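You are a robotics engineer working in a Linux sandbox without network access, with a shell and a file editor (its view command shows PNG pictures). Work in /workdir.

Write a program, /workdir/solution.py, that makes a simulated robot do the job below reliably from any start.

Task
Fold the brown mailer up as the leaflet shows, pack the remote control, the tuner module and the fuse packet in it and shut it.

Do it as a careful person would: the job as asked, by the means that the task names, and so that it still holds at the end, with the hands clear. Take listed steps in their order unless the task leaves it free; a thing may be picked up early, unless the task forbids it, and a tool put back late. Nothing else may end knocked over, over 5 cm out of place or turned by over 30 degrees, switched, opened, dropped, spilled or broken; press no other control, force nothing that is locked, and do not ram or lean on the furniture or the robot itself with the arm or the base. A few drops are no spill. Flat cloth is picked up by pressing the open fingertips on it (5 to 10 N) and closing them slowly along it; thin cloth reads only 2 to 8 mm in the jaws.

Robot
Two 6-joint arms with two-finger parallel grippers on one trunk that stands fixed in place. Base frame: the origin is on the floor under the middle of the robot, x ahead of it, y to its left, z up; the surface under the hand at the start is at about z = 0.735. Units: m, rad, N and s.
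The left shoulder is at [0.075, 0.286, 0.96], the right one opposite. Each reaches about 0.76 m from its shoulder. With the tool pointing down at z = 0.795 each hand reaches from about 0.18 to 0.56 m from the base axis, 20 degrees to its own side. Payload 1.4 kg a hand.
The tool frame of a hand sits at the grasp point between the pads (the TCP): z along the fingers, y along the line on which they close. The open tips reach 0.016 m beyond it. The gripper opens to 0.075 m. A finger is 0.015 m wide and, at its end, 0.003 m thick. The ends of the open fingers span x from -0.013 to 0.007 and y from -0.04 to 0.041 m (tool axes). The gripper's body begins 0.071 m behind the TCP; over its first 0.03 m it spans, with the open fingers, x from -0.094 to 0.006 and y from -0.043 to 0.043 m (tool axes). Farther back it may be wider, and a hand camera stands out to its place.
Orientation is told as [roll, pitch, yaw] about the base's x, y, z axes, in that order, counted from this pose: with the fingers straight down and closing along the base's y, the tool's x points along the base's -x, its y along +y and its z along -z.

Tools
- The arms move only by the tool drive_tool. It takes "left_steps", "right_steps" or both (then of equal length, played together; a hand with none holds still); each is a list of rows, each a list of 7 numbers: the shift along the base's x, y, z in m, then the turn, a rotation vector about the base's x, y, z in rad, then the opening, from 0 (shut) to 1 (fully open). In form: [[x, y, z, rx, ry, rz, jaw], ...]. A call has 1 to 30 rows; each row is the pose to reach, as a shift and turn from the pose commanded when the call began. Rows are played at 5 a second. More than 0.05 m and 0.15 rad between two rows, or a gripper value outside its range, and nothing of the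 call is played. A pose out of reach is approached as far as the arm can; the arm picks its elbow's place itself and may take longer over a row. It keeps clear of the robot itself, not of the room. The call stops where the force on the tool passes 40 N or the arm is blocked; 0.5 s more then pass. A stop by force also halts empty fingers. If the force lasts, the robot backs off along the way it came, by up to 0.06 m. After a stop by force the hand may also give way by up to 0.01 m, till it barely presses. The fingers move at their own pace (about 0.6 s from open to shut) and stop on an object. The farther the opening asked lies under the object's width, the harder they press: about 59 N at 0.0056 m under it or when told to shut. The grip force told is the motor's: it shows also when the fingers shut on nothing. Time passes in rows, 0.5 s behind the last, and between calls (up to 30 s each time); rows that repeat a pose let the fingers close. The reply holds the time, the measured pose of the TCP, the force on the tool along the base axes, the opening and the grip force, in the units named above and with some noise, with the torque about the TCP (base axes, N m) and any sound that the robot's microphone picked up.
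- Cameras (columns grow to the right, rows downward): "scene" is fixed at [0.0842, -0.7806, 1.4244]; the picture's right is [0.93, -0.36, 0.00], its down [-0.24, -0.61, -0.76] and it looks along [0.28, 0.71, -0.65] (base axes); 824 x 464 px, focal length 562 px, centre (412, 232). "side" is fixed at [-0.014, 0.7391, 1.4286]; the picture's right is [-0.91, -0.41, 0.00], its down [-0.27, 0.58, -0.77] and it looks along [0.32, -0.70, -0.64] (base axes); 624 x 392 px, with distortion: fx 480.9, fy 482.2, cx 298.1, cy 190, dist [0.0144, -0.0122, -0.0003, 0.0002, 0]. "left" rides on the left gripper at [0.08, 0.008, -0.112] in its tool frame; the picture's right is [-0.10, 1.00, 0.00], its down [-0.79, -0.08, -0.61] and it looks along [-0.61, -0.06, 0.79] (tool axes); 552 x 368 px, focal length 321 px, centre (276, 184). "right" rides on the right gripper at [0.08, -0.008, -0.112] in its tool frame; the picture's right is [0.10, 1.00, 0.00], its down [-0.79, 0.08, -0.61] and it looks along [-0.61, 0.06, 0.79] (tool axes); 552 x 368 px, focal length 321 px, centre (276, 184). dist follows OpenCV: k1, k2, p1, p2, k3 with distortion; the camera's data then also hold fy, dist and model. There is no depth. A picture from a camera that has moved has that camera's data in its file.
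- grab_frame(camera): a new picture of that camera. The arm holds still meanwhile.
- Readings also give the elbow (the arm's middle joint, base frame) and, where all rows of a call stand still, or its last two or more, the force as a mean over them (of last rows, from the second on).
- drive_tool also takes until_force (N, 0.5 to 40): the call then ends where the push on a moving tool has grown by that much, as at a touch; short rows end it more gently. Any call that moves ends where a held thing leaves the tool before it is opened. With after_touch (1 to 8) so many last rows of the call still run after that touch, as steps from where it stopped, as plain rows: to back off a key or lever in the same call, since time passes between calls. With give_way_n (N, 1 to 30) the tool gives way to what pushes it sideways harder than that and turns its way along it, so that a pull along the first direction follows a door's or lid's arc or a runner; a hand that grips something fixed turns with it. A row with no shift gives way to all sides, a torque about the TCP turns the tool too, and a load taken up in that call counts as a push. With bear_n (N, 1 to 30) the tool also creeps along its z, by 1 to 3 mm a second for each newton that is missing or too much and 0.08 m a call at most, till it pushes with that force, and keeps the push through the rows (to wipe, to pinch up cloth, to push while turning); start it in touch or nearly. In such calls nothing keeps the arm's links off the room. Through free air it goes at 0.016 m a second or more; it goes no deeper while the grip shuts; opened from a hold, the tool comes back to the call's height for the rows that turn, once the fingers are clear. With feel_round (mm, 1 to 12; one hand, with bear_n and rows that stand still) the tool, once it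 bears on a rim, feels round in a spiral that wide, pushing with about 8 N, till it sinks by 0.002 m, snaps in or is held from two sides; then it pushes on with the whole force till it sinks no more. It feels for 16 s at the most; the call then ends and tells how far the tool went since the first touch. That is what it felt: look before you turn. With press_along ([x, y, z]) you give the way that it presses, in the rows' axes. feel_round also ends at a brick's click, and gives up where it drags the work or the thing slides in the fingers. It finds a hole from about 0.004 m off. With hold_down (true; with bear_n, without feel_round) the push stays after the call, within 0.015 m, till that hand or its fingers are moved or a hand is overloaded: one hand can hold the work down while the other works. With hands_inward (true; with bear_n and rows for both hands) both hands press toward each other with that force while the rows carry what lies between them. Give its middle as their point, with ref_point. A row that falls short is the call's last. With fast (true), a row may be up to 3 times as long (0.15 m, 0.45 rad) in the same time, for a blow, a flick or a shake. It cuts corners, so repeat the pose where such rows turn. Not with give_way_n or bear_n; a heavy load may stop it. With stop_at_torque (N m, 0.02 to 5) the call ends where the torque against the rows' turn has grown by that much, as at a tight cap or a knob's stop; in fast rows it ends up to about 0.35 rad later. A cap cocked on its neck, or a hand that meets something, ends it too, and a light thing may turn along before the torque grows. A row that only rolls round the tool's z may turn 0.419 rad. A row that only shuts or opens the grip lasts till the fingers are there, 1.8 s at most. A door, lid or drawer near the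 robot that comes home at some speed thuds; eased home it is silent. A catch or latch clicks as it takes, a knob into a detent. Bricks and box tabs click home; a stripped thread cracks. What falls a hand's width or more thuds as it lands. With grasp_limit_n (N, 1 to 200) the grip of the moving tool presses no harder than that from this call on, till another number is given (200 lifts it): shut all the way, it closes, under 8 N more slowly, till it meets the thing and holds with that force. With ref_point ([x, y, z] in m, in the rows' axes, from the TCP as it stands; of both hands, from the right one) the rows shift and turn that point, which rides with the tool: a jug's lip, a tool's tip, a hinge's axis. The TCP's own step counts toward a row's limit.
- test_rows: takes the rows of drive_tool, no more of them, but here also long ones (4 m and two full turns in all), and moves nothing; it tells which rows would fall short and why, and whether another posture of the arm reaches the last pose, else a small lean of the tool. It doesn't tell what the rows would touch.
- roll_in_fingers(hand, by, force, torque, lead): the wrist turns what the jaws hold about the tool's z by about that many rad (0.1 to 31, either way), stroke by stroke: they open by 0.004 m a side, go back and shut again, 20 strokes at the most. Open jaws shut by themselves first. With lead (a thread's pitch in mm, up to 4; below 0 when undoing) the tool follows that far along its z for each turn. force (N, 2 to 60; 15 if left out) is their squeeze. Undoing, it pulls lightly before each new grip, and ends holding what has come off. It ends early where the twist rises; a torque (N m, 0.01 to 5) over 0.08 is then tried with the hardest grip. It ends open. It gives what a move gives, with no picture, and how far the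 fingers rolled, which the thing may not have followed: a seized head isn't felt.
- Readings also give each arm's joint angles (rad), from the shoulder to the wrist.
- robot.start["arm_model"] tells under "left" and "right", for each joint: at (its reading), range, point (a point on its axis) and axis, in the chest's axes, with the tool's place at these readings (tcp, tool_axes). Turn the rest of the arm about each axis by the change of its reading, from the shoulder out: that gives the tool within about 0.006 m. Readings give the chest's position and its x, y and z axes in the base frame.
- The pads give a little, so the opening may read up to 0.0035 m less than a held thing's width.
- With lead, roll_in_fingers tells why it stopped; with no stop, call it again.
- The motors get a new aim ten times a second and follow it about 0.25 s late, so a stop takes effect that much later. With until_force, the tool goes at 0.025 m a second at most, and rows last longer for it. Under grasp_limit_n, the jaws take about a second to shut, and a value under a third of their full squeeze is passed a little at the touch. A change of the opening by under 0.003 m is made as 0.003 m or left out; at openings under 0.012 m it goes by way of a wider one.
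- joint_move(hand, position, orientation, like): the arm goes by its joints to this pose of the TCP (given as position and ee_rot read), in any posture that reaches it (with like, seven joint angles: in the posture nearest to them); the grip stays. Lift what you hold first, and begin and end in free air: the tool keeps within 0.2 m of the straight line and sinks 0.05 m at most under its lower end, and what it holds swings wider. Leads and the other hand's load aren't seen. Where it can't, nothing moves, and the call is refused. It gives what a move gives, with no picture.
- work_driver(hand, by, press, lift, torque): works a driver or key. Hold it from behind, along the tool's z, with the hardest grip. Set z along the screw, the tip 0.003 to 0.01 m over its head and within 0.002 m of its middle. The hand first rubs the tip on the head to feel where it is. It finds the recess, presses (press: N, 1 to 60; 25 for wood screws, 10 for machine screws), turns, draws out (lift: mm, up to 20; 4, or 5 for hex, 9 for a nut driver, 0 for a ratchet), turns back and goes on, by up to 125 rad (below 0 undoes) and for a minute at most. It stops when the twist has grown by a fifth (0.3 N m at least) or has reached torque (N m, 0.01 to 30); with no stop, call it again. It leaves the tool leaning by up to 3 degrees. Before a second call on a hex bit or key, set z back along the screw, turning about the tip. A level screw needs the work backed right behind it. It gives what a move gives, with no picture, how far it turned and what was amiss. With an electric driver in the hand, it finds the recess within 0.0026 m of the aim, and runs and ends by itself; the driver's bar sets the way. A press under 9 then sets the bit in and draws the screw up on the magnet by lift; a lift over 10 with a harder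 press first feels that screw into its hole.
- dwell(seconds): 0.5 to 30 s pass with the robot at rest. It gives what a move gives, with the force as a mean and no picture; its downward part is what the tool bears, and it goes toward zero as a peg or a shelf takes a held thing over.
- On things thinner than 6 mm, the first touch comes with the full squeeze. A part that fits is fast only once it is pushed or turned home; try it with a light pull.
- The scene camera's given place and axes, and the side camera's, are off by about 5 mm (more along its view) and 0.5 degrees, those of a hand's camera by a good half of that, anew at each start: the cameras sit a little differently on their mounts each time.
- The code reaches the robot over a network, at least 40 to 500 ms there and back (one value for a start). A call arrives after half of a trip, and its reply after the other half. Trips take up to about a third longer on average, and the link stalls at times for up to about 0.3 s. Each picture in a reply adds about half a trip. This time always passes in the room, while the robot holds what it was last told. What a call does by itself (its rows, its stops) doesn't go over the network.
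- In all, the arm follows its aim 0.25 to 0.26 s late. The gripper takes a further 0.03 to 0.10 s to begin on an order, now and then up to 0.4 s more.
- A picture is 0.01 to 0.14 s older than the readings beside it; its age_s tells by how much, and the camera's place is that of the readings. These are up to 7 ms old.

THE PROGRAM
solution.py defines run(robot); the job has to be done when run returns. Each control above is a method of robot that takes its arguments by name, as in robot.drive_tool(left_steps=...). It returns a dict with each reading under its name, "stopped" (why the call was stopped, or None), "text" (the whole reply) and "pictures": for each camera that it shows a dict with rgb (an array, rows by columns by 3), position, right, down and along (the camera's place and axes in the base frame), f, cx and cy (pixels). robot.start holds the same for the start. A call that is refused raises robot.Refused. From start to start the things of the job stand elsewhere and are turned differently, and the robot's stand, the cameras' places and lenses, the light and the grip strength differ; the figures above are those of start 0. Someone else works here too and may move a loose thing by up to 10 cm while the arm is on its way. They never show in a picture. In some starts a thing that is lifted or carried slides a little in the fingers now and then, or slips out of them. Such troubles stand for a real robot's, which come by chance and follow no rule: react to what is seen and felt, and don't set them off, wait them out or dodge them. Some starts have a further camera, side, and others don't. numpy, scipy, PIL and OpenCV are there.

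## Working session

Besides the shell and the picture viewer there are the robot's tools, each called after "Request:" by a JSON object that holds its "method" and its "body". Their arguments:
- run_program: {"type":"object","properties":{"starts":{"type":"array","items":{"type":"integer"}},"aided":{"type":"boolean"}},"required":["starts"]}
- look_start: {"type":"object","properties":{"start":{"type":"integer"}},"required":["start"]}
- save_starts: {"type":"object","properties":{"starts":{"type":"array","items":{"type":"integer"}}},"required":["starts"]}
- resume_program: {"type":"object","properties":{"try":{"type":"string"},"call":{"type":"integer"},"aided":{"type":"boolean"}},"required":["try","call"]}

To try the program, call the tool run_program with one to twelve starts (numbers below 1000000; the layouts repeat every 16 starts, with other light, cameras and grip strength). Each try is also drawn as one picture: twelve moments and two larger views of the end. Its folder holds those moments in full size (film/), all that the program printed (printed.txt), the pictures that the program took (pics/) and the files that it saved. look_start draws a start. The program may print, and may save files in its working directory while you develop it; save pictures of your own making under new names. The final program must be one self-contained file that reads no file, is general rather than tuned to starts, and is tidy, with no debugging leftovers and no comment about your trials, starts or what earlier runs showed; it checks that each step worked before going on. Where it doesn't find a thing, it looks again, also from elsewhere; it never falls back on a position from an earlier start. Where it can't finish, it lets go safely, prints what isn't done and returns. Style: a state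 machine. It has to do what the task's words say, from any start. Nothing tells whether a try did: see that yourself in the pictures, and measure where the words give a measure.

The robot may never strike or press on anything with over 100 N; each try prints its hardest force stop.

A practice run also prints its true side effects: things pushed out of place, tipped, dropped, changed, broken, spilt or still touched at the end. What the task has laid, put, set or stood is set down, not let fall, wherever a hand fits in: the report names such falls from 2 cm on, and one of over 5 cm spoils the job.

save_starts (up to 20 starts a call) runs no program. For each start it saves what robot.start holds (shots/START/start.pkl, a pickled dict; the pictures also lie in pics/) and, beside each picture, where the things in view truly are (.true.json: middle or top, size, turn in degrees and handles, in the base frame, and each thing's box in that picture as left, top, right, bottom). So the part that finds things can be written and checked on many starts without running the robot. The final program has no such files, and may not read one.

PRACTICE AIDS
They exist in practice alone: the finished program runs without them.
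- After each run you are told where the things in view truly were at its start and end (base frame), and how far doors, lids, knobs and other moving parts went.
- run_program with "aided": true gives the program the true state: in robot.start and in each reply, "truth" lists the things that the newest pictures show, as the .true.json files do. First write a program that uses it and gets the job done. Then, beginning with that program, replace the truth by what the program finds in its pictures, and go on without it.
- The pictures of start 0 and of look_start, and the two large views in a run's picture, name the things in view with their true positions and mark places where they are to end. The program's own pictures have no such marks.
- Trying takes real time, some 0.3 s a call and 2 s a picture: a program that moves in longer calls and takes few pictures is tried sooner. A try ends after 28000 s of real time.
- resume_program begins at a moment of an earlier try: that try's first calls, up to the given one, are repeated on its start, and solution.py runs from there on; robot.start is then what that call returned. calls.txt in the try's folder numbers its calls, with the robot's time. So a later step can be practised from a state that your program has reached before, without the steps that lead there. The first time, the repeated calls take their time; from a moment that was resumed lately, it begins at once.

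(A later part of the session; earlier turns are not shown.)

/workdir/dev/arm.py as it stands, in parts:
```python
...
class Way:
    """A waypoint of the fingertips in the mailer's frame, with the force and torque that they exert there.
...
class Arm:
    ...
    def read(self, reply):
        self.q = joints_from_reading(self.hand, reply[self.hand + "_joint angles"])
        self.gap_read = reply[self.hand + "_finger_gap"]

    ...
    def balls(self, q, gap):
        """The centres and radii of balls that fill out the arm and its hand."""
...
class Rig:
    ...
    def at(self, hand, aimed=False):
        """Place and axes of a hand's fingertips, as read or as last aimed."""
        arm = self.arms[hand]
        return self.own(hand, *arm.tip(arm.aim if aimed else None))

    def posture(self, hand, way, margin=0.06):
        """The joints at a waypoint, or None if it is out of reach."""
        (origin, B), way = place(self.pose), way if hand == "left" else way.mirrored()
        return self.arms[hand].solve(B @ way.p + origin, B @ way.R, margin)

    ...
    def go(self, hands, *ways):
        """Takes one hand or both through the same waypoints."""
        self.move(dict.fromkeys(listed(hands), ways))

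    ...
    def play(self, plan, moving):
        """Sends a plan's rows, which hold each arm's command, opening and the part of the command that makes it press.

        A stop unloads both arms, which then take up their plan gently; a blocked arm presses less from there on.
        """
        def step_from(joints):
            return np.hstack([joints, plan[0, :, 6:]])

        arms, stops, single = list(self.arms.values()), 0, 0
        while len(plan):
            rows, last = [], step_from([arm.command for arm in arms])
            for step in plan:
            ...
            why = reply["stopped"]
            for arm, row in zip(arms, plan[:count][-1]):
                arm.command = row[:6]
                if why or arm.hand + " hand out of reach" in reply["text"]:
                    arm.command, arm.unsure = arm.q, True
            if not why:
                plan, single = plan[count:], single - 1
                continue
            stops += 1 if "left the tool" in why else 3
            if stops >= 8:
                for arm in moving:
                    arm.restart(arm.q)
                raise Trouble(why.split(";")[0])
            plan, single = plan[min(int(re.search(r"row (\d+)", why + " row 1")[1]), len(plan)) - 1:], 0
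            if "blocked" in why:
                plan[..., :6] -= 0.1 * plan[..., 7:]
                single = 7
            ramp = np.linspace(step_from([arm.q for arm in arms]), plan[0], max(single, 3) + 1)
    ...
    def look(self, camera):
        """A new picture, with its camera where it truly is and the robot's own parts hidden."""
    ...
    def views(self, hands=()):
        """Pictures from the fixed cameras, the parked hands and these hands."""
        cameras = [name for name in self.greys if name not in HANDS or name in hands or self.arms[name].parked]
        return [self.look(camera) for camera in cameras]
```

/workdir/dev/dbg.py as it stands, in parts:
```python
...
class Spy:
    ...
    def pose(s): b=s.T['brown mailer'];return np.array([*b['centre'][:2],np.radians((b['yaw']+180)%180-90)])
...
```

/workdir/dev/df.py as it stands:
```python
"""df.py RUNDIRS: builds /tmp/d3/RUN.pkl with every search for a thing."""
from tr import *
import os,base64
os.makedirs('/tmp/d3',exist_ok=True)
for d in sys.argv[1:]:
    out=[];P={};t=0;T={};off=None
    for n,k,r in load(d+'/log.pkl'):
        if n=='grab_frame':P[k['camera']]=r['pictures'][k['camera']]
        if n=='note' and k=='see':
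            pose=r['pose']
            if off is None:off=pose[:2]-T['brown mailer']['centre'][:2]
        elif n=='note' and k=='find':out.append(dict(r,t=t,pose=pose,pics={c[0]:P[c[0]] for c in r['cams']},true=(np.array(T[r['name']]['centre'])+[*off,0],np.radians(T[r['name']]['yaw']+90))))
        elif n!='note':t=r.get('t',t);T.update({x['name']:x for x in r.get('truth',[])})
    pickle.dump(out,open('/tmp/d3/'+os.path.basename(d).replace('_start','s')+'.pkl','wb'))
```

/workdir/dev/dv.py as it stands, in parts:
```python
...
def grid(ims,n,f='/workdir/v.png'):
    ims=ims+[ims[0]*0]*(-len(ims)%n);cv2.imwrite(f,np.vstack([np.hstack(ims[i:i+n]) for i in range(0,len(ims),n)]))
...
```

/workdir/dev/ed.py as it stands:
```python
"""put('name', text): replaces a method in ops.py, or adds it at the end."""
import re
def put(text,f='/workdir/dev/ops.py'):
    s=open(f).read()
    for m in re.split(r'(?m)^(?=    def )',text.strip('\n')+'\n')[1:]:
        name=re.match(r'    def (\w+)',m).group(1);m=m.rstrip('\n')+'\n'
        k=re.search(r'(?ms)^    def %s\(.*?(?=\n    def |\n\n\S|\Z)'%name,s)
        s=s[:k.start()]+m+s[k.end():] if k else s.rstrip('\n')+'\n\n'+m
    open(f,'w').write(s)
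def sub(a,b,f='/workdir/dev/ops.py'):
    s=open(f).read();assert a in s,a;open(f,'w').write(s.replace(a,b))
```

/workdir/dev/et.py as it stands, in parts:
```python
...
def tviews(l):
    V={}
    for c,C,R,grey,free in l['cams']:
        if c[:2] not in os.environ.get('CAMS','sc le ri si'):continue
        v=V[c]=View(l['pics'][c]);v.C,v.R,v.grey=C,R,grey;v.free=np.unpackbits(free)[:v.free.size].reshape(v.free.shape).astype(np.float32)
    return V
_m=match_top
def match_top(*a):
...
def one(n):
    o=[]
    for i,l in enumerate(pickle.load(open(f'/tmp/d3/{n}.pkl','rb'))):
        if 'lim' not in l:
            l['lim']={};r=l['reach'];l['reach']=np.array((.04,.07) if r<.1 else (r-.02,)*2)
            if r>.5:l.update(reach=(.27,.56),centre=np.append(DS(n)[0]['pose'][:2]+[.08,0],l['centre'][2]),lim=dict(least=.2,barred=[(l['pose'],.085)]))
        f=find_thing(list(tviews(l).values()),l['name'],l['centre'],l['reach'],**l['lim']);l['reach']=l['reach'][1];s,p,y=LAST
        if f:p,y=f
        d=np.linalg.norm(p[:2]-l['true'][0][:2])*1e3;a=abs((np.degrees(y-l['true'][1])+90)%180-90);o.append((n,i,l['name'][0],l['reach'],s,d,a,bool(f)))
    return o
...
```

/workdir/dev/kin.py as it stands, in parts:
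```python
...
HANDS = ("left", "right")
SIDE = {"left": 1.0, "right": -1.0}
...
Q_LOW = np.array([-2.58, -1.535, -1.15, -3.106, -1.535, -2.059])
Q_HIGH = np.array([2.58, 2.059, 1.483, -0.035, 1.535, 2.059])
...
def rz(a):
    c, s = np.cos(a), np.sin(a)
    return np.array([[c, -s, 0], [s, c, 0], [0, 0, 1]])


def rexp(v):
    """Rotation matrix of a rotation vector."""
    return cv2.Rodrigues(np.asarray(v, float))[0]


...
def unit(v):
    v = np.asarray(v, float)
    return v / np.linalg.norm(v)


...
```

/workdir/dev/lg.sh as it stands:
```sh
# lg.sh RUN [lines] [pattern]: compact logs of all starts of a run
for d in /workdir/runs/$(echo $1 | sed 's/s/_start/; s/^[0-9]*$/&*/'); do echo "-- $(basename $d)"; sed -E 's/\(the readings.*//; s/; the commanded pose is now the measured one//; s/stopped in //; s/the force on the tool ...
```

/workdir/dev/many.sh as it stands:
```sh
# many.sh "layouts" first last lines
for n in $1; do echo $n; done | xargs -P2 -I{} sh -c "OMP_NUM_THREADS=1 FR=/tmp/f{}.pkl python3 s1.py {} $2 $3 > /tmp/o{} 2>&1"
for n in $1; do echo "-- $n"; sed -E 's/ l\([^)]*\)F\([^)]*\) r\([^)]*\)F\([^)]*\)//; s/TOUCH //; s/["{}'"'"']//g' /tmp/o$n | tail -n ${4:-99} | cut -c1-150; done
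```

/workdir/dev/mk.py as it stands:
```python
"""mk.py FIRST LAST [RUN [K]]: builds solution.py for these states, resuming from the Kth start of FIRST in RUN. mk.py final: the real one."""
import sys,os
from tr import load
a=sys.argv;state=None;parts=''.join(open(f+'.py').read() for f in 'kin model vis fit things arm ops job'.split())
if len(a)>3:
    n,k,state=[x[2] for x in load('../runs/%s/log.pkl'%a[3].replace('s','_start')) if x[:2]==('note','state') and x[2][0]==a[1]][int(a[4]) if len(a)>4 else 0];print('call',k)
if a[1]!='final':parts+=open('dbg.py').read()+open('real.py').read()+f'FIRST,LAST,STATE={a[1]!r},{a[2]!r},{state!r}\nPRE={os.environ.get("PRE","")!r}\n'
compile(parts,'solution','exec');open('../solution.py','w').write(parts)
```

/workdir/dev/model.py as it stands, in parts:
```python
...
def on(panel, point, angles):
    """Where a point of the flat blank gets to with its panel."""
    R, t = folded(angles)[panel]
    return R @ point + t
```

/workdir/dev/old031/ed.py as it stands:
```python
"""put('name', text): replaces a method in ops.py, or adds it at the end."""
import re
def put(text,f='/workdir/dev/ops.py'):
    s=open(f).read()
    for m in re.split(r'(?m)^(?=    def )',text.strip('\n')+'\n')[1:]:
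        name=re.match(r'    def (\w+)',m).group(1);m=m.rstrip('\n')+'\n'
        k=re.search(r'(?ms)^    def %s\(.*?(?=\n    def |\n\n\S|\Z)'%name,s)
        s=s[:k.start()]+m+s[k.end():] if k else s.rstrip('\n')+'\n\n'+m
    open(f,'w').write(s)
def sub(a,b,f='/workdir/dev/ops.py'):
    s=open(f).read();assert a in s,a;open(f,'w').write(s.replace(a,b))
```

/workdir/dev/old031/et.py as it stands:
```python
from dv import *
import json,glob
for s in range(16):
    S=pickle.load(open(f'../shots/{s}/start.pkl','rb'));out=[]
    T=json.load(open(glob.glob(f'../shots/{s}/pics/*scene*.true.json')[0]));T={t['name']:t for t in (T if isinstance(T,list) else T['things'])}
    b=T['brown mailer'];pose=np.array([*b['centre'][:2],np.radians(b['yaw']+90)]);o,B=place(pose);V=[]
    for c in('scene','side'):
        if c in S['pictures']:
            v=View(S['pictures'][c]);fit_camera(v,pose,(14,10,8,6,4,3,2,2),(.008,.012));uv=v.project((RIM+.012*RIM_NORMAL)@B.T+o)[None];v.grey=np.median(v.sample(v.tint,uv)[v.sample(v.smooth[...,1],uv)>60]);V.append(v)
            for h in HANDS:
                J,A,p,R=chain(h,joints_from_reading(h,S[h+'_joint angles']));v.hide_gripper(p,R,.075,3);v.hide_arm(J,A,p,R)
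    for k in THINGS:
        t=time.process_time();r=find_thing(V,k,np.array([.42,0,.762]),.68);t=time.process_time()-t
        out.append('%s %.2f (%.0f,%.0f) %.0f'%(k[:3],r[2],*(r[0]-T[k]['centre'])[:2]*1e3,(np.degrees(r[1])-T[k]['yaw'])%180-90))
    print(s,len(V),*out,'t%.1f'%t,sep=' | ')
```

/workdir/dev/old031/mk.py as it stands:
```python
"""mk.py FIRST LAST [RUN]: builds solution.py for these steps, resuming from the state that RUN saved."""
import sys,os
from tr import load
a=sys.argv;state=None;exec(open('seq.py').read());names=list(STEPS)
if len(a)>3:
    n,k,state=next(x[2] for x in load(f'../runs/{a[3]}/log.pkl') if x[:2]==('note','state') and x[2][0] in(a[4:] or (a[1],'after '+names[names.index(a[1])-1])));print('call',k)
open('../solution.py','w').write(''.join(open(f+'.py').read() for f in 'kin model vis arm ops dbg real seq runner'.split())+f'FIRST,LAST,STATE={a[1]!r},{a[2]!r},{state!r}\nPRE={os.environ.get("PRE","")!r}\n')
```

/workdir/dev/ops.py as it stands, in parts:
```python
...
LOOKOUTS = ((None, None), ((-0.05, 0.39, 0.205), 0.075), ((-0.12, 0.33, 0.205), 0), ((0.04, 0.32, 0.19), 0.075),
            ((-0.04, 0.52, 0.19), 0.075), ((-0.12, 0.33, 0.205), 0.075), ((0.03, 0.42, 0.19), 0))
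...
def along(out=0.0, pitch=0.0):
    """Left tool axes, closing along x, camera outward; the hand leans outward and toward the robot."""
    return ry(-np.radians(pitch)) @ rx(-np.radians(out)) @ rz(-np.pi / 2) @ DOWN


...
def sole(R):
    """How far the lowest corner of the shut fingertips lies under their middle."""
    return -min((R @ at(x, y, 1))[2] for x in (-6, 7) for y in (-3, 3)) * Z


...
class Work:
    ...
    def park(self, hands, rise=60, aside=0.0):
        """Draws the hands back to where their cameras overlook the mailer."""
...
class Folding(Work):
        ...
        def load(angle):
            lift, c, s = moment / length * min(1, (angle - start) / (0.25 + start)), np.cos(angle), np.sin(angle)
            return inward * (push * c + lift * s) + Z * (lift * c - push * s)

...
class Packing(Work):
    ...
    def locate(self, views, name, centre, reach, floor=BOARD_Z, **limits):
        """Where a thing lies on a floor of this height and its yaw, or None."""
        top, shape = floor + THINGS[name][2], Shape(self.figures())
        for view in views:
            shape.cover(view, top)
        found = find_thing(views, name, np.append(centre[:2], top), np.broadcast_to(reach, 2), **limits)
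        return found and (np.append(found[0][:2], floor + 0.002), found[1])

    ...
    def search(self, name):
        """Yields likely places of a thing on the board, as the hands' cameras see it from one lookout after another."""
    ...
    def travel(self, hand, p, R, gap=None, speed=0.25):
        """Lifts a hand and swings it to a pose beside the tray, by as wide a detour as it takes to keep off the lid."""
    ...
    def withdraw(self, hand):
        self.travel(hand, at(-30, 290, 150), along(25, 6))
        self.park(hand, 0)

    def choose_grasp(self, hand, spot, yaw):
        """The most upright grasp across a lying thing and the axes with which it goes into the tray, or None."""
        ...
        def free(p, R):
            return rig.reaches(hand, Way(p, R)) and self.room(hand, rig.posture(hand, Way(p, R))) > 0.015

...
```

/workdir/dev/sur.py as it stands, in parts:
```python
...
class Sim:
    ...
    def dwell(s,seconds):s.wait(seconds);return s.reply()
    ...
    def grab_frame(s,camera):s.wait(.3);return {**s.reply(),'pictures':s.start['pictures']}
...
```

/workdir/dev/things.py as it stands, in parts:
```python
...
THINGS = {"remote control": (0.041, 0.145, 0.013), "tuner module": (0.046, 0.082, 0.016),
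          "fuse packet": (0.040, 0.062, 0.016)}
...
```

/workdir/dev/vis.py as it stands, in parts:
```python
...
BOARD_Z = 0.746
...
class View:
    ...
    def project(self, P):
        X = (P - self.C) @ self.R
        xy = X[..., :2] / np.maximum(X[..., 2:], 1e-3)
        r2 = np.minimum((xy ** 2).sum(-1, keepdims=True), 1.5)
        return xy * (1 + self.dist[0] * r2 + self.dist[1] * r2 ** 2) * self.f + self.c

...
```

```bash
cd /workdir/dev && python3 - <<'E'
from ed import *
sub('''            stops += 1 if "left the tool" in why else 3
''','''            hard, single = "left the tool" not in why, 7 * ("blocked" in why)
            stops += 3 if hard else 1
''','arm.py')
sub('''            plan, single = plan[min(int(re.search(r"row (\\d+)", why + " row 1")[1]), len(plan)) - 1:], 0
            if "blocked" in why:
                plan[..., :6] -= 0.1 * plan[..., 7:]
                single = 7
''','''            plan = plan[min(int(re.search(r"row (\\d+)", why + " row 1")[1]), len(plan)) - 1:]
            plan[..., :6] -= 0.1 * hard * plan[..., 7:]
''','arm.py')
sub("A stop unloads both arms, which then take up their plan gently; a blocked arm presses less from there on.","A stop unloads both arms, which then take up their plan gently; after a hard stop they press a tenth less.",'arm.py')
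E
cat > flip.py <<'E'
def experiment(s):
    g=s.rig;r=g.robot;real=hasattr(r._r,'grab_frame') and 'Sim' not in str(type(r._r))
    def T(n):
        if real:r.grab_frame(camera='scene');r.dwell(seconds=.5)
        t=r.T[n];return t
    def show(tag,n):t=T(n);r.say(tag,n[:4],mm(t['centre']),'yaw %.0f tilt %s'%(t['yaw'],t.get('tilt')))
    def looks():
        for p,gap in LOOKOUTS[:4]:
            if p is not None:s.go(HANDS,Way(p,along(-12,14),gap,speed=.25,swing=True))
            if real:V=g.views(HANDS);[s.locate(V,n,g.board.mean(0),(.245,.56)) for n in THINGS]
        s.park(HANDS,0)
    yaws={}
    for n,(w,L,_) in THINGS.items():
        t=r.T[n];spot=np.array([*t['centre'][:2],BOARD_Z+.002]);yaw=np.radians(t['yaw']+90);spot[:2]+=getattr(g,'offset',np.zeros(3))[:2]
        h='left' if spot[1]>g.pose[1] else 'right';G=s.choose_grasp(h,spot,yaw)
        if not G:r.say('no grasp',n);continue
        p,R,_=G;ax=unit(np.cross(R[:,1],Z));c=p+.006*Z;p=p+sole(R)+abs(R[2,1])*w/2*Z
        best=None
        for e in(1,-1):
          for sg in(1,-1):
            for az in range(0,360,15):
              for c2 in([.02,.34],[.08,.34],[-.02,.34]) if n[0]!='t' else ([.2,.27],[.16,.27]):
                Q=rz(np.radians(az))@rexp(ax*sg*np.radians(81));R2=Q@R;p1=p+e*ax*(L/2-.008);p2=np.array([*c2,w/2+.011])+Q@(p1-c)
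                qs=[g.posture(h,Way(p2+d,R2),.1) for d in(0,.06*Z,-.04*R2[:,2])]
                if all(q is not None for q in qs):
                    B,rad=g.arms[h].balls(qs[2],.05);m=min(np.minimum(qs[0]-Q_LOW,Q_HIGH-qs[0]).min(),.4)-.15*np.abs(qs[0]-g.posture(h,Way(p,R),-1)).max()
                    if (B[-10:,0]-rad[-10:]).min()>.2 and(best is None or m>best[0]):best=(m,p1,p2,R2,Q@ax*e)
        if not best:r.say('no flip',n);continue
        _,p1,p2,R2,a2=best;yaws[n]=(h,np.arctan2(a2[1]*SIDE[h],a2[0]))
        s.go(h,Way(at(-30,290,150),speed=.25));s.travel(h,p1+.04*Z,R,.075)
        s.go(h,Way(p1,speed=.05),Way(gap=w-.007,rows=3),Way(rows=2),Way(p1+.07*Z),Way(p2+.06*Z,R2,swing=True),Way(p2,speed=.06),Way(gap=w+.006,rows=3),Way(rows=2),Way(p2+.016*a2-.006*R2[:,2],speed=.03),Way(p2+.016*a2-.04*R2[:,2]),Way(p2+.07*Z-.04*R2[:,2],swing=True))
        s.withdraw(h);show('set',n)
    for stage in(0,1):
        looks()
        for n,(h,yaw) in yaws.items():
            t=T(n);spot=np.array([*t['centre'][:2],BOARD_Z+.002]);spot[:2]+=getattr(g,'offset',np.zeros(3))[:2];G=s.choose_grasp(h,spot,yaw)
            if not G:r.say('no grasp',n);continue
            p,R,_=G;s.go(h,Way(at(-30,290,150),speed=.25));s.travel(h,p-.07*R[:,2]+.005*Z+unit(R[:,0]*(1,1,0))*(THINGS[n][1]/2-.04),R,.075)
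            if real:s.locate([g.look(h)],n,spot,.11)
            if stage==0 and t['centre'][2]>.76:
                way=unit(R[:,1]*(1,1,0));p=p+.03*Z
                s.go(h,Way(p+.03*Z),Way(p,speed=.06),Way(p+.056*way,speed=.04),Way(p+.056*way+.03*Z))
            s.withdraw(h);show('now',n)
    return 'crease_sides'
E
cat flip.py > /tmp/pre.py; echo "J.place_blank=wrap('place_blank',experiment)" >> /tmp/pre.py; time PRE="$(cat /tmp/pre.py)" sh many.sh "8 1 3 5" place_blank place_blank 30
```

```text
-- 8
17 !  left-body: (-30, 30)
22 !  left link3/world, left-body: (-30, 1)
27 !  left-body: (-19, 5)
29 set remo (341,320,767) yaw -121 tilt 89.99999999999997
45 !  right wing/right palm
55 set tune (539,-241,769) yaw 180 tilt 89.99999999999999
73 !  right link3/right top, right-body: (-4, 16), right link3/right outer
84 set fuse (373,-330,777) yaw 16 tilt 90.00000000000003
/workdir/dev/sur.py:104: RuntimeWarning: invalid value encountered in arccos
  B=s.d.body(b);R=B.xmat.reshape(3,3);r[truth].append(name:n,centre:(B.xpos+[0,0,.001*(b==base)]).tolist(),yaw:np.degrees(np.arctan2(R[1,0],R[0,0]))-9
110 now remo (346,349,754) yaw 80 tilt nan
TROUBLE []
bringing it within reach: the right hand does not reach [ 0.578 -0.281  0.778]
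END place_blank
-- 1
28 set remo (484,228,754) yaw 16 tilt 3.306651113363206e-06
57 set tune (588,-396,769) yaw 8 tilt 89.99999999999997
73 !  right inner/right palm
81 set fuse (480,-420,766) yaw 169 tilt 89.99999999999999
100 now remo (484,228,754) yaw 16 tilt 3.306651113363206e-06
/workdir/dev/sur.py:104: RuntimeWarning: invalid value encountered in arccos
  B=s.d.body(b);R=B.xmat.reshape(3,3);r[truth].append(name:n,centre:(B.xpos+[0,0,.001*(b==base)]).tolist(),yaw:np.degrees(np.arctan2(R[1,0],R[0,0]))-9
120 now tune (558,-405,754) yaw -165 tilt nan
135 now fuse (502,-439,754) yaw 138 tilt 0.0
154 now remo (484,228,754) yaw 16 tilt 3.306651113363206e-06
168 now tune (558,-405,754) yaw -165 tilt nan
180 now fuse (502,-439,754) yaw 138 tilt 0.0
-- 3
31 set remo (438,431,767) yaw -130 tilt 90.00000000000001
55 set tune (577,-232,754) yaw -177 tilt 180.0
81 set fuse (430,-264,766) yaw 16 tilt 89.99999999999996
105 now remo (452,457,754) yaw 63 tilt 2.699869328381916e-06
116 now tune (577,-232,754) yaw -177 tilt 180.0
133 now fuse (405,-279,754) yaw -148 tilt 179.99999680547154
153 now remo (452,457,754) yaw 63 tilt 2.699869328381916e-06
164 now tune (577,-232,754) yaw -177 tilt 180.0
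177 now fuse (405,-279,754) yaw -148 tilt 179.99999680547154
-- 5
31 set remo (499,312,767) yaw -149 tilt 89.99999999999997
42 !  right wing/right palm
46 !  right wing/right palm, right link2/right back ear, right link2/right outer
56 set tune (605,-300,754) yaw -97 tilt 2.9575586669421963e-06
74 !  world/right palm
82 set fuse (494,-384,754) yaw 99 tilt 0.0
105 now remo (508,340,754) yaw -108 tilt 0.0
116 now tune (605,-300,754) yaw -97 tilt 2.9575586669421963e-06
127 now fuse (494,-384,754) yaw 99 tilt 0.0
146 now remo (508,340,754) yaw -108 tilt 0.0
157 now tune (605,-300,754) yaw -97 tilt 2.9575586669421963e-06
168 now fuse (494,-384,754) yaw 99 tilt 0.0
real	0m20.800s
user	0m37.889s
sys	0m0.163s
```

```bash
cd /workdir/dev && python3 - <<'E'
from ed import *
sub("way=unit(R[:,1]*(1,1,0));p=p+.03*Z","way=unit(R[:,1]*(1,1,0));p=p+.03*Z;way*=np.sign(way@(at(0,320,0)-p))",'flip.py')
E
(cat flip.py; echo "Job.place_blank=experiment") > /tmp/pre2.py; PRE="$(cat /tmp/pre2.py)" python3 mk.py measure place_blank
```

```text
(no output)
```

Request:
{"method": "run_program", "body": {"starts": [1,3,17,19,8], "aided": true}}

```text
start 1: the program ran to its end; ended at 275 s after 147 calls; force stops 0; side effects: fuse packet was let fall 2 cm into its place; picture: runs/045_start1/film.png
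truly, at the start (base frame, m): brown mailer middle [0.409, -0.105, 0.747], turned -90.0 degrees; remote control middle [0.395, 0.272, 0.754], turned 8.0 degrees; brown mailer inside top [0.413, -0.105, 0.749], turned -90.0 degrees; tuner module middle [0.574, -0.333, 0.754], turned -23.0 degrees; fuse packet middle [0.409, -0.456, 0.754], turned 109.0 degrees; brown mailer left front ear middle [0.319, 0.016, 0.747], turned to -0.0 degrees (shut 90.0, open 0.0); brown mailer left outer wall middle [0.409, 0.029, 0.747], turned to 0.0 degrees (shut 90.0, open 0.0); brown mailer front wall middle [0.317, -0.104, 0.747], turned to 0.0 degrees (shut 90.0, open 0.0); brown mailer left wall top middle [0.409, 0.068, 0.747], turned to -0.0 degrees (shut 90.0, open 0.0); brown mailer left inner wall middle [0.41, 0.106, 0.747], turned to -0.0 degrees (shut 90.0, open 0.0); brown mailer left back ear middle [0.5, 0.015, 0.747], turned to 0.0 degrees (shut 90.0, open 0.0); brown mailer right front ear middle [0.318, -0.224, 0.747], turned to -0.0 degrees (shut 90.0, open 0.0); black work board middle [0.489, -0.105, 0.74], turned -90.0 degrees; brown mailer back wall middle [0.501, -0.105, 0.747], turned to -0.0 degrees (shut 90.0, open 0.0); brown mailer right outer wall middle [0.408, -0.239, 0.747], turned to 0.0 degrees (shut 90.0, open 0.0); brown mailer right inner wall middle [0.408, -0.316, 0.747], turned to -0.0 degrees (shut 90.0, open 0.0)
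truly, at the end (base frame, m): brown mailer middle [0.4, -0.118, 0.747], turned -86.0 degrees; remote control middle [0.52, 0.231, 0.754], turned 37.0 degrees; brown mailer inside top [0.404, -0.117, 0.749], turned -86.0 degrees; tuner module middle [0.56, -0.402, 0.754], turned -168.0 degrees; fuse packet middle [0.508, -0.424, 0.754], turned 28.0 degrees; brown mailer right front ear middle [0.319, -0.244, 0.748], turned to 0.0 degrees (shut 90.0, open 0.0); brown mailer right wall top middle [0.414, -0.29, 0.747], turned to 0.0 degrees (shut 90.0, open 0.0); brown mailer left inner wall middle [0.384, 0.093, 0.748], turned to -0.0 degrees (shut 90.0, open 0.0); brown mailer right inner wall middle [0.416, -0.328, 0.748], turned to 0.0 degrees (shut 90.0, open 0.0); brown mailer right outer wall middle [0.411, -0.251, 0.747], turned to -0.0 degrees (shut 90.0, open 0.0); brown mailer left wall top middle [0.387, 0.055, 0.748], turned to -0.0 degrees (shut 90.0, open 0.0); brown mailer left outer wall middle [0.39, 0.016, 0.748], turned to 0.0 degrees (shut 90.0, open 0.0); brown mailer left front ear middle [0.301, -0.005, 0.747], turned to 0.0 degrees (shut 90.0, open 0.0); brown mailer right back ear middle [0.5, -0.231, 0.748], turned to 0.0 degrees (shut 90.0, open 0.0); brown mailer left back ear middle [0.482, 0.009, 0.748], turned to 0.0 degrees (shut 90.0, open 0.0); brown mailer front wall middle [0.309, -0.125, 0.747], turned to 0.0 degrees (shut 90.0, open 0.0)
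truly, parts that move: brown mailer left front ear turns from 90 (shut) to 0 (open) degrees: -0 at the start, -0 to -0 on the way, 0 at the end; brown mailer left outer wall turns from 90 (shut) to 0 (open) degrees: 0 at the start, 0 to 0 on the way, 0 at the end; brown mailer front wall turns from 90 (shut) to 0 (open) degrees: 0 at the start, 0 to 0 on the way, 0 at the end; brown mailer left wall top turns from 90 (shut) to 0 (open) degrees: -0 at the start, -0 to -0 on the way, -0 at the end; brown mailer left inner wall turns from 90 (shut) to 0 (open) degrees: -0 at the start, -0 to -0 on the way, -0 at the end; brown mailer left back ear turns from 90 (shut) to 0 (open) degrees: 0 at the start, 0 to 0 on the way, 0 at the end; brown mailer right front ear turns from 90 (shut) to 0 (open) degrees: -0 at the start, -0 to -0 on the way, 0 at the end; brown mailer back wall turns from 90 (shut) to 0 (open) degrees: -0 at the start, -0 to -0 on the way, -0 at the end

start 3: the program ran to its end; ended at 192 s after 91 calls; force stops 0; side effects: none; picture: runs/045_start3/film.png
truly, at the start (base frame, m): brown mailer middle [0.362, 0.1, 0.747], turned -90.0 degrees; remote control middle [0.403, 0.491, 0.754], turned 94.0 degrees; brown mailer inside top [0.366, 0.1, 0.749], turned -90.0 degrees; tuner module middle [0.561, -0.256, 0.754], turned 95.0 degrees; fuse packet middle [0.282, -0.236, 0.754], turned 47.0 degrees; brown mailer right wall top middle [0.362, -0.073, 0.747], turned to -0.0 degrees (shut 90.0, open 0.0); brown mailer right inner wall middle [0.362, -0.111, 0.747], turned to -0.0 degrees (shut 90.0, open 0.0); brown mailer left outer wall middle [0.362, 0.234, 0.747], turned to 0.0 degrees (shut 90.0, open 0.0);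 brown mailer right outer wall middle [0.362, -0.034, 0.747], turned to 0.0 degrees (shut 90.0, open 0.0); brown mailer left front ear middle [0.271, 0.22, 0.747], turned to -0.0 degrees (shut 90.0, open 0.0); brown mailer left wall top middle [0.362, 0.273, 0.747], turned to -0.0 degrees (shut 90.0, open 0.0); brown mailer right front ear middle [0.271, -0.02, 0.747], turned to -0.0 degrees (shut 90.0, open 0.0); brown mailer left back ear middle [0.453, 0.221, 0.747], turned to 0.0 degrees (shut 90.0, open 0.0); brown mailer left inner wall middle [0.362, 0.311, 0.747], turned to -0.0 degrees (shut 90.0, open 0.0); brown mailer front wall middle [0.27, 0.1, 0.747], turned to 0.0 degrees (shut 90.0, open 0.0); brown mailer back wall middle [0.454, 0.1, 0.747], turned to -0.0 degrees (shut 90.0, open 0.0)
truly, at the end (base frame, m): brown mailer middle [0.362, 0.1, 0.747], turned -90.0 degrees; remote control middle [0.429, 0.442, 0.754], turned 147.0 degrees; brown mailer inside top [0.366, 0.1, 0.749], turned -90.0 degrees; tuner module middle [0.561, -0.256, 0.754], turned 95.0 degrees; fuse packet middle [0.282, -0.236, 0.754], turned 47.0 degrees; brown mailer left inner wall middle [0.362, 0.311, 0.747], turned to -0.0 degrees (shut 90.0, open 0.0); brown mailer left wall top middle [0.362, 0.273, 0.747], turned to -0.0 degrees (shut 90.0, open 0.0); brown mailer left front ear middle [0.271, 0.22, 0.747], turned to 0.0 degrees (shut 90.0, open 0.0); brown mailer left outer wall middle [0.362, 0.234, 0.747], turned to 0.0 degrees (shut 90.0, open 0.0); brown mailer right lid wing middle [0.544, -0.013, 0.748], turned to 0.0 degrees (shut 90.0, open 0.0); brown mailer left back ear middle [0.453, 0.221, 0.748], turned to 0.0 degrees (shut 90.0, open 0.0); brown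 mailer right inner wall middle [0.362, -0.111, 0.747], turned to 0.0 degrees (shut 90.0, open 0.0); brown mailer right back ear middle [0.453, -0.02, 0.748], turned to 0.0 degrees (shut 90.0, open 0.0); brown mailer front wall middle [0.27, 0.1, 0.747], turned to 0.0 degrees (shut 90.0, open 0.0); brown mailer right wall top middle [0.362, -0.073, 0.747], turned to -0.0 degrees (shut 90.0, open 0.0); brown mailer right outer wall middle [0.362, -0.034, 0.747], turned to -0.0 degrees (shut 90.0, open 0.0)
truly, parts that move: brown mailer right wall top turns from 90 (shut) to 0 (open) degrees: -0 at the start, -0 to -0 on the way, -0 at the end; brown mailer right inner wall turns from 90 (shut) to 0 (open) degrees: -0 at the start, -0 to -0 on the way, 0 at the end; brown mailer left outer wall turns from 90 (shut) to 0 (open) degrees: 0 at the start, 0 to 0 on the way, 0 at the end; brown mailer right outer wall turns from 90 (shut) to 0 (open) degrees: 0 at the start, 0 to 0 on the way, -0 at the end; brown mailer left front ear turns from 90 (shut) to 0 (open) degrees: -0 at the start, -0 to -0 on the way, 0 at the end; brown mailer left wall top turns from 90 (shut) to 0 (open) degrees: -0 at the start, -0 to -0 on the way, -0 at the end; brown mailer right front ear turns from 90 (shut) to 0 (open) degrees: -0 at the start, -0 to -0 on the way, 0 at the end; brown mailer left back ear turns from 90 (shut) to 0 (open) degrees: 0 at the start, 0 to 0 on the way, 0 at the end

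start 17: the program ran to its end; ended at 297 s after 148 calls; force stops 0; side effects: none; picture: runs/045_start17/film.png
truly, at the start (base frame, m): brown mailer middle [0.409, -0.105, 0.747], turned -90.0 degrees; remote control middle [0.395, 0.272, 0.754], turned 8.0 degrees; brown mailer inside top [0.413, -0.105, 0.749], turned -90.0 degrees; tuner module middle [0.574, -0.333, 0.754], turned -23.0 degrees; fuse packet middle [0.409, -0.456, 0.754], turned 109.0 degrees; brown mailer left front ear middle [0.319, 0.016, 0.747], turned to -0.0 degrees (shut 90.0, open 0.0); brown mailer front wall middle [0.317, -0.104, 0.747], turned to 0.0 degrees (shut 90.0, open 0.0); brown mailer left outer wall middle [0.409, 0.029, 0.747], turned to 0.0 degrees (shut 90.0, open 0.0); brown mailer left wall top middle [0.409, 0.068, 0.747], turned to -0.0 degrees (shut 90.0, open 0.0); brown mailer left inner wall middle [0.41, 0.106, 0.747], turned to -0.0 degrees (shut 90.0, open 0.0); brown mailer right front ear middle [0.318, -0.224, 0.747], turned to -0.0 degrees (shut 90.0, open 0.0); brown mailer right outer wall middle [0.408, -0.239, 0.747], turned to 0.0 degrees (shut 90.0, open 0.0); brown mailer left back ear middle [0.5, 0.015, 0.747], turned to 0.0 degrees (shut 90.0, open 0.0); brown mailer right wall top middle [0.408, -0.278, 0.747], turned to -0.0 degrees (shut 90.0, open 0.0); brown mailer right inner wall middle [0.408, -0.316, 0.747], turned to -0.0 degrees (shut 90.0, open 0.0); black work board middle [0.489, -0.105, 0.74], turned -90.0 degrees
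truly, at the end (base frame, m): brown mailer middle [0.402, -0.113, 0.747], turned -87.0 degrees; remote control middle [0.453, 0.208, 0.754], turned -151.0 degrees; brown mailer inside top [0.406, -0.113, 0.749], turned -87.0 degrees; tuner module middle [0.558, -0.398, 0.754], turned -167.0 degrees; fuse packet middle [0.507, -0.422, 0.754], turned 30.0 degrees; brown mailer left inner wall middle [0.39, 0.097, 0.747], turned to 0.0 degrees (shut 90.0, open 0.0); brown mailer left wall top middle [0.392, 0.059, 0.747], turned to -0.0 degrees (shut 90.0, open 0.0); brown mailer right inner wall middle [0.414, -0.324, 0.748], turned to 0.0 degrees (shut 90.0, open 0.0); brown mailer right wall top middle [0.412, -0.286, 0.747], turned to 0.0 degrees (shut 90.0, open 0.0); brown mailer right front ear middle [0.318, -0.239, 0.748], turned to 0.0 degrees (shut 90.0, open 0.0); brown mailer right outer wall middle [0.41, -0.247, 0.747], turned to 0.0 degrees (shut 90.0, open 0.0); brown mailer left outer wall middle [0.394, 0.02, 0.747], turned to 0.0 degrees (shut 90.0, open 0.0); brown mailer left front ear middle [0.304, 0.001, 0.748], turned to 0.0 degrees (shut 90.0, open 0.0); brown mailer left back ear middle [0.485, 0.012, 0.747], turned to 0.0 degrees (shut 90.0, open 0.0); brown mailer right back ear middle [0.499, -0.228, 0.748], turned to 0.0 degrees (shut 90.0, open 0.0); brown mailer front wall middle [0.31, -0.119, 0.748], turned to 0.1 degrees (shut 90.0, open 0.0)
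truly, parts that move: brown mailer left front ear turns from 90 (shut) to 0 (open) degrees: -0 at the start, -0 to -0 on the way, 0 at the end; brown mailer front wall turns from 90 (shut) to 0 (open) degrees: 0 at the start, 0 to 0.1 on the way, 0.1 at the end; brown mailer left outer wall turns from 90 (shut) to 0 (open) degrees: 0 at the start, 0 to 0 on the way, 0 at the end; brown mailer left wall top turns from 90 (shut) to 0 (open) degrees: -0 at the start, -0 to -0 on the way, -0 at the end; brown mailer left inner wall turns from 90 (shut) to 0 (open) degrees: -0 at the start, -0 to -0 on the way, 0 at the end; brown mailer right front ear turns from 90 (shut) to 0 (open) degrees: -0 at the start, -0 to -0 on the way, 0 at the end; brown mailer right outer wall turns from 90 (shut) to 0 (open) degrees: 0 at the start, 0 to 0 on the way, 0 at the end; brown mailer left back ear turns from 90 (shut) to 0 (open) degrees: 0 at the start, 0 to 0 on the way, 0 at the end

start 19: the program ran to its end; ended at 100 s after 52 calls; force stops 0; side effects: pk board is still touched; pk mailer right front ear is still touched; tuner module was let fall 2 cm into its place; fuse packet was let fall 4 cm into its place; picture: runs/045_start19/film.png
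truly, at the start (base frame, m): brown mailer middle [0.362, 0.1, 0.747], turned -90.0 degrees; remote control middle [0.403, 0.491, 0.754], turned 94.0 degrees; brown mailer inside top [0.366, 0.1, 0.749], turned -90.0 degrees; tuner module middle [0.561, -0.256, 0.754], turned 95.0 degrees; fuse packet middle [0.282, -0.236, 0.754], turned 47.0 degrees; brown mailer right inner wall middle [0.362, -0.111, 0.747], turned to -0.0 degrees (shut 90.0, open 0.0); brown mailer right wall top middle [0.362, -0.073, 0.747], turned to -0.0 degrees (shut 90.0, open 0.0); brown mailer right outer wall middle [0.362, -0.034, 0.747], turned to 0.0 degrees (shut 90.0, open 0.0); brown mailer right front ear middle [0.271, -0.02, 0.747], turned to -0.0 degrees (shut 90.0, open 0.0); brown mailer left outer wall middle [0.362, 0.234, 0.747], turned to 0.0 degrees (shut 90.0, open 0.0); brown mailer left front ear middle [0.271, 0.22, 0.747], turned to -0.0 degrees (shut 90.0, open 0.0); brown mailer left wall top middle [0.362, 0.273, 0.747], turned to -0.0 degrees (shut 90.0, open 0.0); brown mailer left inner wall middle [0.362, 0.311, 0.747], turned to -0.0 degrees (shut 90.0, open 0.0); brown mailer right back ear middle [0.453, -0.02, 0.747], turned to 0.0 degrees (shut 90.0, open 0.0); brown mailer left back ear middle [0.453, 0.22, 0.747], turned to 0.0 degrees (shut 90.0, open 0.0); brown mailer front wall middle [0.27, 0.1, 0.747], turned to 0.0 degrees (shut 90.0, open 0.0)
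truly, at the end (base frame, m): brown mailer middle [0.362, 0.1, 0.747], turned -90.0 degrees; remote control middle [0.38, 0.463, 0.754], turned -22.0 degrees; brown mailer inside top [0.366, 0.1, 0.749], turned -90.0 degrees; tuner module middle [0.587, -0.188, 0.754], turned 137.0 degrees; fuse packet middle [0.384, -0.27, 0.754], turned -164.0 degrees; brown mailer right inner wall middle [0.362, -0.111, 0.748], turned to -0.0 degrees (shut 90.0, open 0.0); brown mailer right wall top middle [0.362, -0.072, 0.747], turned to -0.0 degrees (shut 90.0, open 0.0); brown mailer left inner wall middle [0.362, 0.311, 0.747], turned to 0.0 degrees (shut 90.0, open 0.0); brown mailer left wall top middle [0.362, 0.273, 0.747], turned to 0.0 degrees (shut 90.0, open 0.0); brown mailer left front ear middle [0.272, 0.221, 0.747], turned to 0.0 degrees (shut 90.0, open 0.0); brown mailer left outer wall middle [0.362, 0.234, 0.747], turned to 0.0 degrees (shut 90.0, open 0.0); brown mailer right outer wall middle [0.362, -0.034, 0.747], turned to -0.0 degrees (shut 90.0, open 0.0); brown mailer right front ear middle [0.272, -0.02, 0.747], turned to -0.3 degrees (shut 90.0, open 0.0); brown mailer left back ear middle [0.453, 0.221, 0.747], turned to 0.0 degrees (shut 90.0, open 0.0); brown mailer right back ear middle [0.453, -0.02, 0.747], turned to 0.0 degrees (shut 90.0, open 0.0); brown mailer front wall middle [0.27, 0.1, 0.747], turned to -0.1 degrees (shut 90.0, open 0.0)
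truly, parts that move: brown mailer right inner wall turns from 90 (shut) to 0 (open) degrees: -0 at the start, -0 to -0 on the way, -0 at the end; brown mailer right wall top turns from 90 (shut) to 0 (open) degrees: -0 at the start, -0 to -0 on the way, -0 at the end; brown mailer right outer wall turns from 90 (shut) to 0 (open) degrees: 0 at the start, 0 to 0 on the way, -0 at the end; brown mailer right front ear turns from 90 (shut) to 0 (open) degrees: -0 at the start, -0.3 to -0 on the way, -0.3 at the end; brown mailer left outer wall turns from 90 (shut) to 0 (open) degrees: 0 at the start, 0 to 0 on the way, 0 at the end; brown mailer left front ear turns from 90 (shut) to 0 (open) degrees: -0 at the start, -0 to -0 on the way, 0 at the end; brown mailer left wall top turns from 90 (shut) to 0 (open) degrees: -0 at the start, -0 to -0 on the way, 0 at the end; brown mailer left inner wall turns from 90 (shut) to 0 (open) degrees: -0 at the start, -0 to -0 on the way, 0 at the end

start 8: the program ran to its end; ended at 234 s after 147 calls; force stops 0; side effects: pk remote was dropped, not set down; remote control was let fall 7 cm into its place; picture: runs/045_start8/film.png
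truly, at the start (base frame, m): brown mailer middle [0.36, 0.005, 0.747], turned -90.0 degrees; remote control middle [0.419, 0.387, 0.754], turned -159.0 degrees; brown mailer inside top [0.364, 0.005, 0.749], turned -90.0 degrees; tuner module middle [0.575, -0.282, 0.754], turned 179.0 degrees; fuse packet middle [0.358, -0.346, 0.754], turned -142.0 degrees; brown mailer left front ear middle [0.269, 0.124, 0.747], turned to -0.0 degrees (shut 90.0, open 0.0); brown mailer right front ear middle [0.271, -0.116, 0.747], turned to -0.0 degrees (shut 90.0, open 0.0); brown mailer right wall top middle [0.362, -0.168, 0.747], turned to -0.0 degrees (shut 90.0, open 0.0); brown mailer right outer wall middle [0.361, -0.129, 0.747], turned to 0.0 degrees (shut 90.0, open 0.0); brown mailer right inner wall middle [0.362, -0.206, 0.747], turned to -0.0 degrees (shut 90.0, open 0.0); brown mailer front wall middle [0.269, 0.004, 0.747], turned to 0.0 degrees (shut 90.0, open 0.0); brown mailer left outer wall middle [0.359, 0.139, 0.747], turned to 0.0 degrees (shut 90.0, open 0.0); brown mailer left wall top middle [0.359, 0.178, 0.747], turned to -0.0 degrees (shut 90.0, open 0.0); brown mailer left inner wall middle [0.359, 0.216, 0.747], turned to -0.0 degrees (shut 90.0, open 0.0); brown mailer right back ear middle [0.452, -0.115, 0.747], turned to 0.0 degrees (shut 90.0, open 0.0); brown mailer left back ear middle [0.45, 0.125, 0.747], turned to 0.0 degrees (shut 90.0, open 0.0)
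truly, at the end (base frame, m): brown mailer middle [0.358, 0.013, 0.747], turned -91.0 degrees; remote control middle [0.38, 0.295, 0.754], turned -88.0 degrees; brown mailer inside top [0.362, 0.013, 0.749], turned -91.0 degrees; tuner module middle [0.53, -0.245, 0.754], turned 59.0 degrees; fuse packet middle [0.402, -0.306, 0.754], turned 147.0 degrees; brown mailer right inner wall middle [0.355, -0.198, 0.748], turned to -0.0 degrees (shut 90.0, open 0.0); brown mailer left inner wall middle [0.362, 0.224, 0.748], turned to 0.0 degrees (shut 90.0, open 0.0); brown mailer right wall top middle [0.356, -0.16, 0.748], turned to -0.0 degrees (shut 90.0, open 0.0); brown mailer left wall top middle [0.361, 0.185, 0.747], turned to 0.0 degrees (shut 90.0, open 0.0); brown mailer left front ear middle [0.27, 0.134, 0.748], turned to 0.0 degrees (shut 90.0, open 0.0); brown mailer left outer wall middle [0.361, 0.147, 0.747], turned to -0.0 degrees (shut 90.0, open 0.0); brown mailer right outer wall middle [0.356, -0.121, 0.748], turned to 0.0 degrees (shut 90.0, open 0.0); brown mailer right front ear middle [0.266, -0.106, 0.747], turned to -0.0 degrees (shut 90.0, open 0.0); brown mailer left back ear middle [0.451, 0.131, 0.748], turned to 0.0 degrees (shut 90.0, open 0.0); brown mailer right back ear middle [0.447, -0.109, 0.747], turned to 0.0 degrees (shut 90.0, open 0.0); brown mailer front wall middle [0.267, 0.014, 0.747], turned to 0.0 degrees (shut 90.0, open 0.0)
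truly, parts that move: brown mailer left front ear turns from 90 (shut) to 0 (open) degrees: -0 at the start, -0 to -0 on the way, 0 at the end; brown mailer right front ear turns from 90 (shut) to 0 (open) degrees: -0 at the start, -0 to -0 on the way, -0 at the end; brown mailer right wall top turns from 90 (shut) to 0 (open) degrees: -0 at the start, -0 to -0 on the way, -0 at the end; brown mailer right outer wall turns from 90 (shut) to 0 (open) degrees: 0 at the start, 0 to 0 on the way, 0 at the end; brown mailer right inner wall turns from 90 (shut) to 0 (open) degrees: -0 at the start, -0 to -0 on the way, -0 at the end; brown mailer front wall turns from 90 (shut) to 0 (open) degrees: 0 at the start, 0 to 0 on the way, 0 at the end; brown mailer left outer wall turns from 90 (shut) to 0 (open) degrees: 0 at the start, 0 to 0 on the way, -0 at the end; brown mailer left wall top turns from 90 (shut) to 0 (open) degrees: -0 at the start, -0 to -0 on the way, 0 at the end
```

```bash
cd /workdir/dev; sh lg.sh 045 99 'set |now |no |TROU|CRASH|rror|!' | cut -c1-110 | tr '\n' '|' | sed 's/|--/\n--/g'; echo; python3 df.py ../runs/045_start{1,3,17,8} && cat > tv2.py <<'E'
import sys;A=sys.argv[1:];sys.argv=['x']
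exec(open('et.py').read().split("_m=match_top")[0])
ims=[]
for n in A[1:]:
  L=pickle.load(open(f'/tmp/d3/{n}.pkl','rb'))
  for i,l in enumerate(L):
      if l['name'][0] not in A[0]:continue
      p=l['true'][0]
      for c,v in tviews(l).items():
        uv=v.project(p[None])[0]
        if c in HANDS and 10<uv[0]<540 and 10<uv[1]<360 and v.free[int(uv[1]),int(uv[0])] and np.linalg.norm(v.C-p)<.45:
            k=200/(v.f[0]*.19/np.linalg.norm(v.C-p))
            im=cv2.warpAffine(v.rgb[...,::-1].copy(),np.array([[k,0,100-k*uv[0]],[0,k,80-k*uv[1]]]),(200,160),flags=cv2.INTER_CUBIC);cv2.putText(im,f'{n[4:]}:{i} z%.0f'%(p[2]*1e3-746),(3,13),0,.45,(0,255,255),1);ims.append(im)
grid(ims[:36],6)
E
python3 tv2.py rt 045s1 045s17 045s8 045s3
```

```text
-- 045_start1|53 set remo (520,231,754) yaw 37 tilt 0|86 set tune (590,-395,769) yaw 101 tilt 90|117 set fuse (508,-424,754) yaw 28 tilt 0|155 now remo (520,231,754) yaw 37 tilt 0|179 now tune (560,-402,754) yaw -168 tilt 180|198 now fuse (508,-424,754) yaw 28 tilt 0|236 now remo (520,231,754) yaw 37 tilt 0|256 now tune (560,-402,754) yaw -168 tilt 180|275 now fuse (508,-424,754) yaw 28 tilt 0
-- 045_start17|57 set remo (478,222,767) yaw 91 tilt 90|91 set tune (589,-391,769) yaw 95 tilt 90|123 set fuse (507,-422,754) yaw 30 tilt 0|169 now remo (453,208,754) yaw -151 tilt 180|193 now tune (558,-398,754) yaw -167 tilt 180|213 now fuse (507,-422,754) yaw 30 tilt 0|256 now remo (453,208,754) yaw -151 tilt 180|276 now tune (558,-398,754) yaw -167 tilt 180|297 now fuse (507,-422,754) yaw 30 tilt 0
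-- 045_start19|55 set remo (380,463,754) yaw -22 tilt 180|82 set tune (587,-188,754) yaw 137 tilt 0|99 !  right hand out of reach, approached as far as the arm can: row 9 (row 9: the arm would meet the robot's |100 !  right hand out of reach, approached as far as the arm can: row 1 (row 1: the arm would meet the robot's|100 TROUBLE bringing it within reach: row 1 steps farther than a row can; nothing moved ['experiment', 'withdr|100 TROUBLE bringing it within reach: row 1 steps farther than a row can; nothing moved ['move', 'play', 'f']|100 TROUBLE bringing it within reach: row 1 steps farther than a row can; nothing moved ['move', 'play', 'f']|100 TROUBLE bringing it within reach: row 1 steps farther than a row can; nothing moved ['move', 'play', 'f']
-- 045_start3|53 set remo (379,460,754) yaw -24 tilt 180|58 TROUBLE bringing it within reach: the right hand does not reach [ 0.596 -0.242  0.821] ['experiment', 'go',|98 set remo (419,445,767) yaw 88 tilt 90|103 TROUBLE bringing it within reach: the right hand does not reach [ 0.596 -0.242  0.821] ['experiment', 'go'|143 set remo (337,509,754) yaw 81 tilt 0|147 TROUBLE bringing it within reach: the right hand does not reach [ 0.596 -0.242  0.821] ['experiment', 'go'|187 set remo (429,442,754) yaw 147 tilt 0|192 TROUBLE bringing it within reach: the right hand does not reach [ 0.596 -0.242  0.821] ['experiment', 'go'
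-- 045_start8|33 !  left hand out of reach, approached as far as the arm can: row 27 (row 27: the arm would meet the robot's|34 !  left hand out of reach, approached as far as the arm can: row 1 (row 1: the arm would meet the robot's b|35 !  left hand out of reach, approached as far as the arm can: row 1 (row 1: the arm would meet the robot's b|42 set remo (380,295,754) yaw -88 tilt 0|70 set tune (530,-245,754) yaw 59 tilt 0|102 set fuse (426,-322,766) yaw -96 tilt 90|137 now remo (380,295,754) yaw -88 tilt 0|153 now tune (530,-245,754) yaw 59 tilt 0|170 now fuse (402,-306,754) yaw 147 tilt 180|204 now remo (380,295,754) yaw -88 tilt 0|220 now tune (530,-245,754) yaw 59 tilt 0|234 now fuse (402,-306,754) yaw 147 tilt 180|
```

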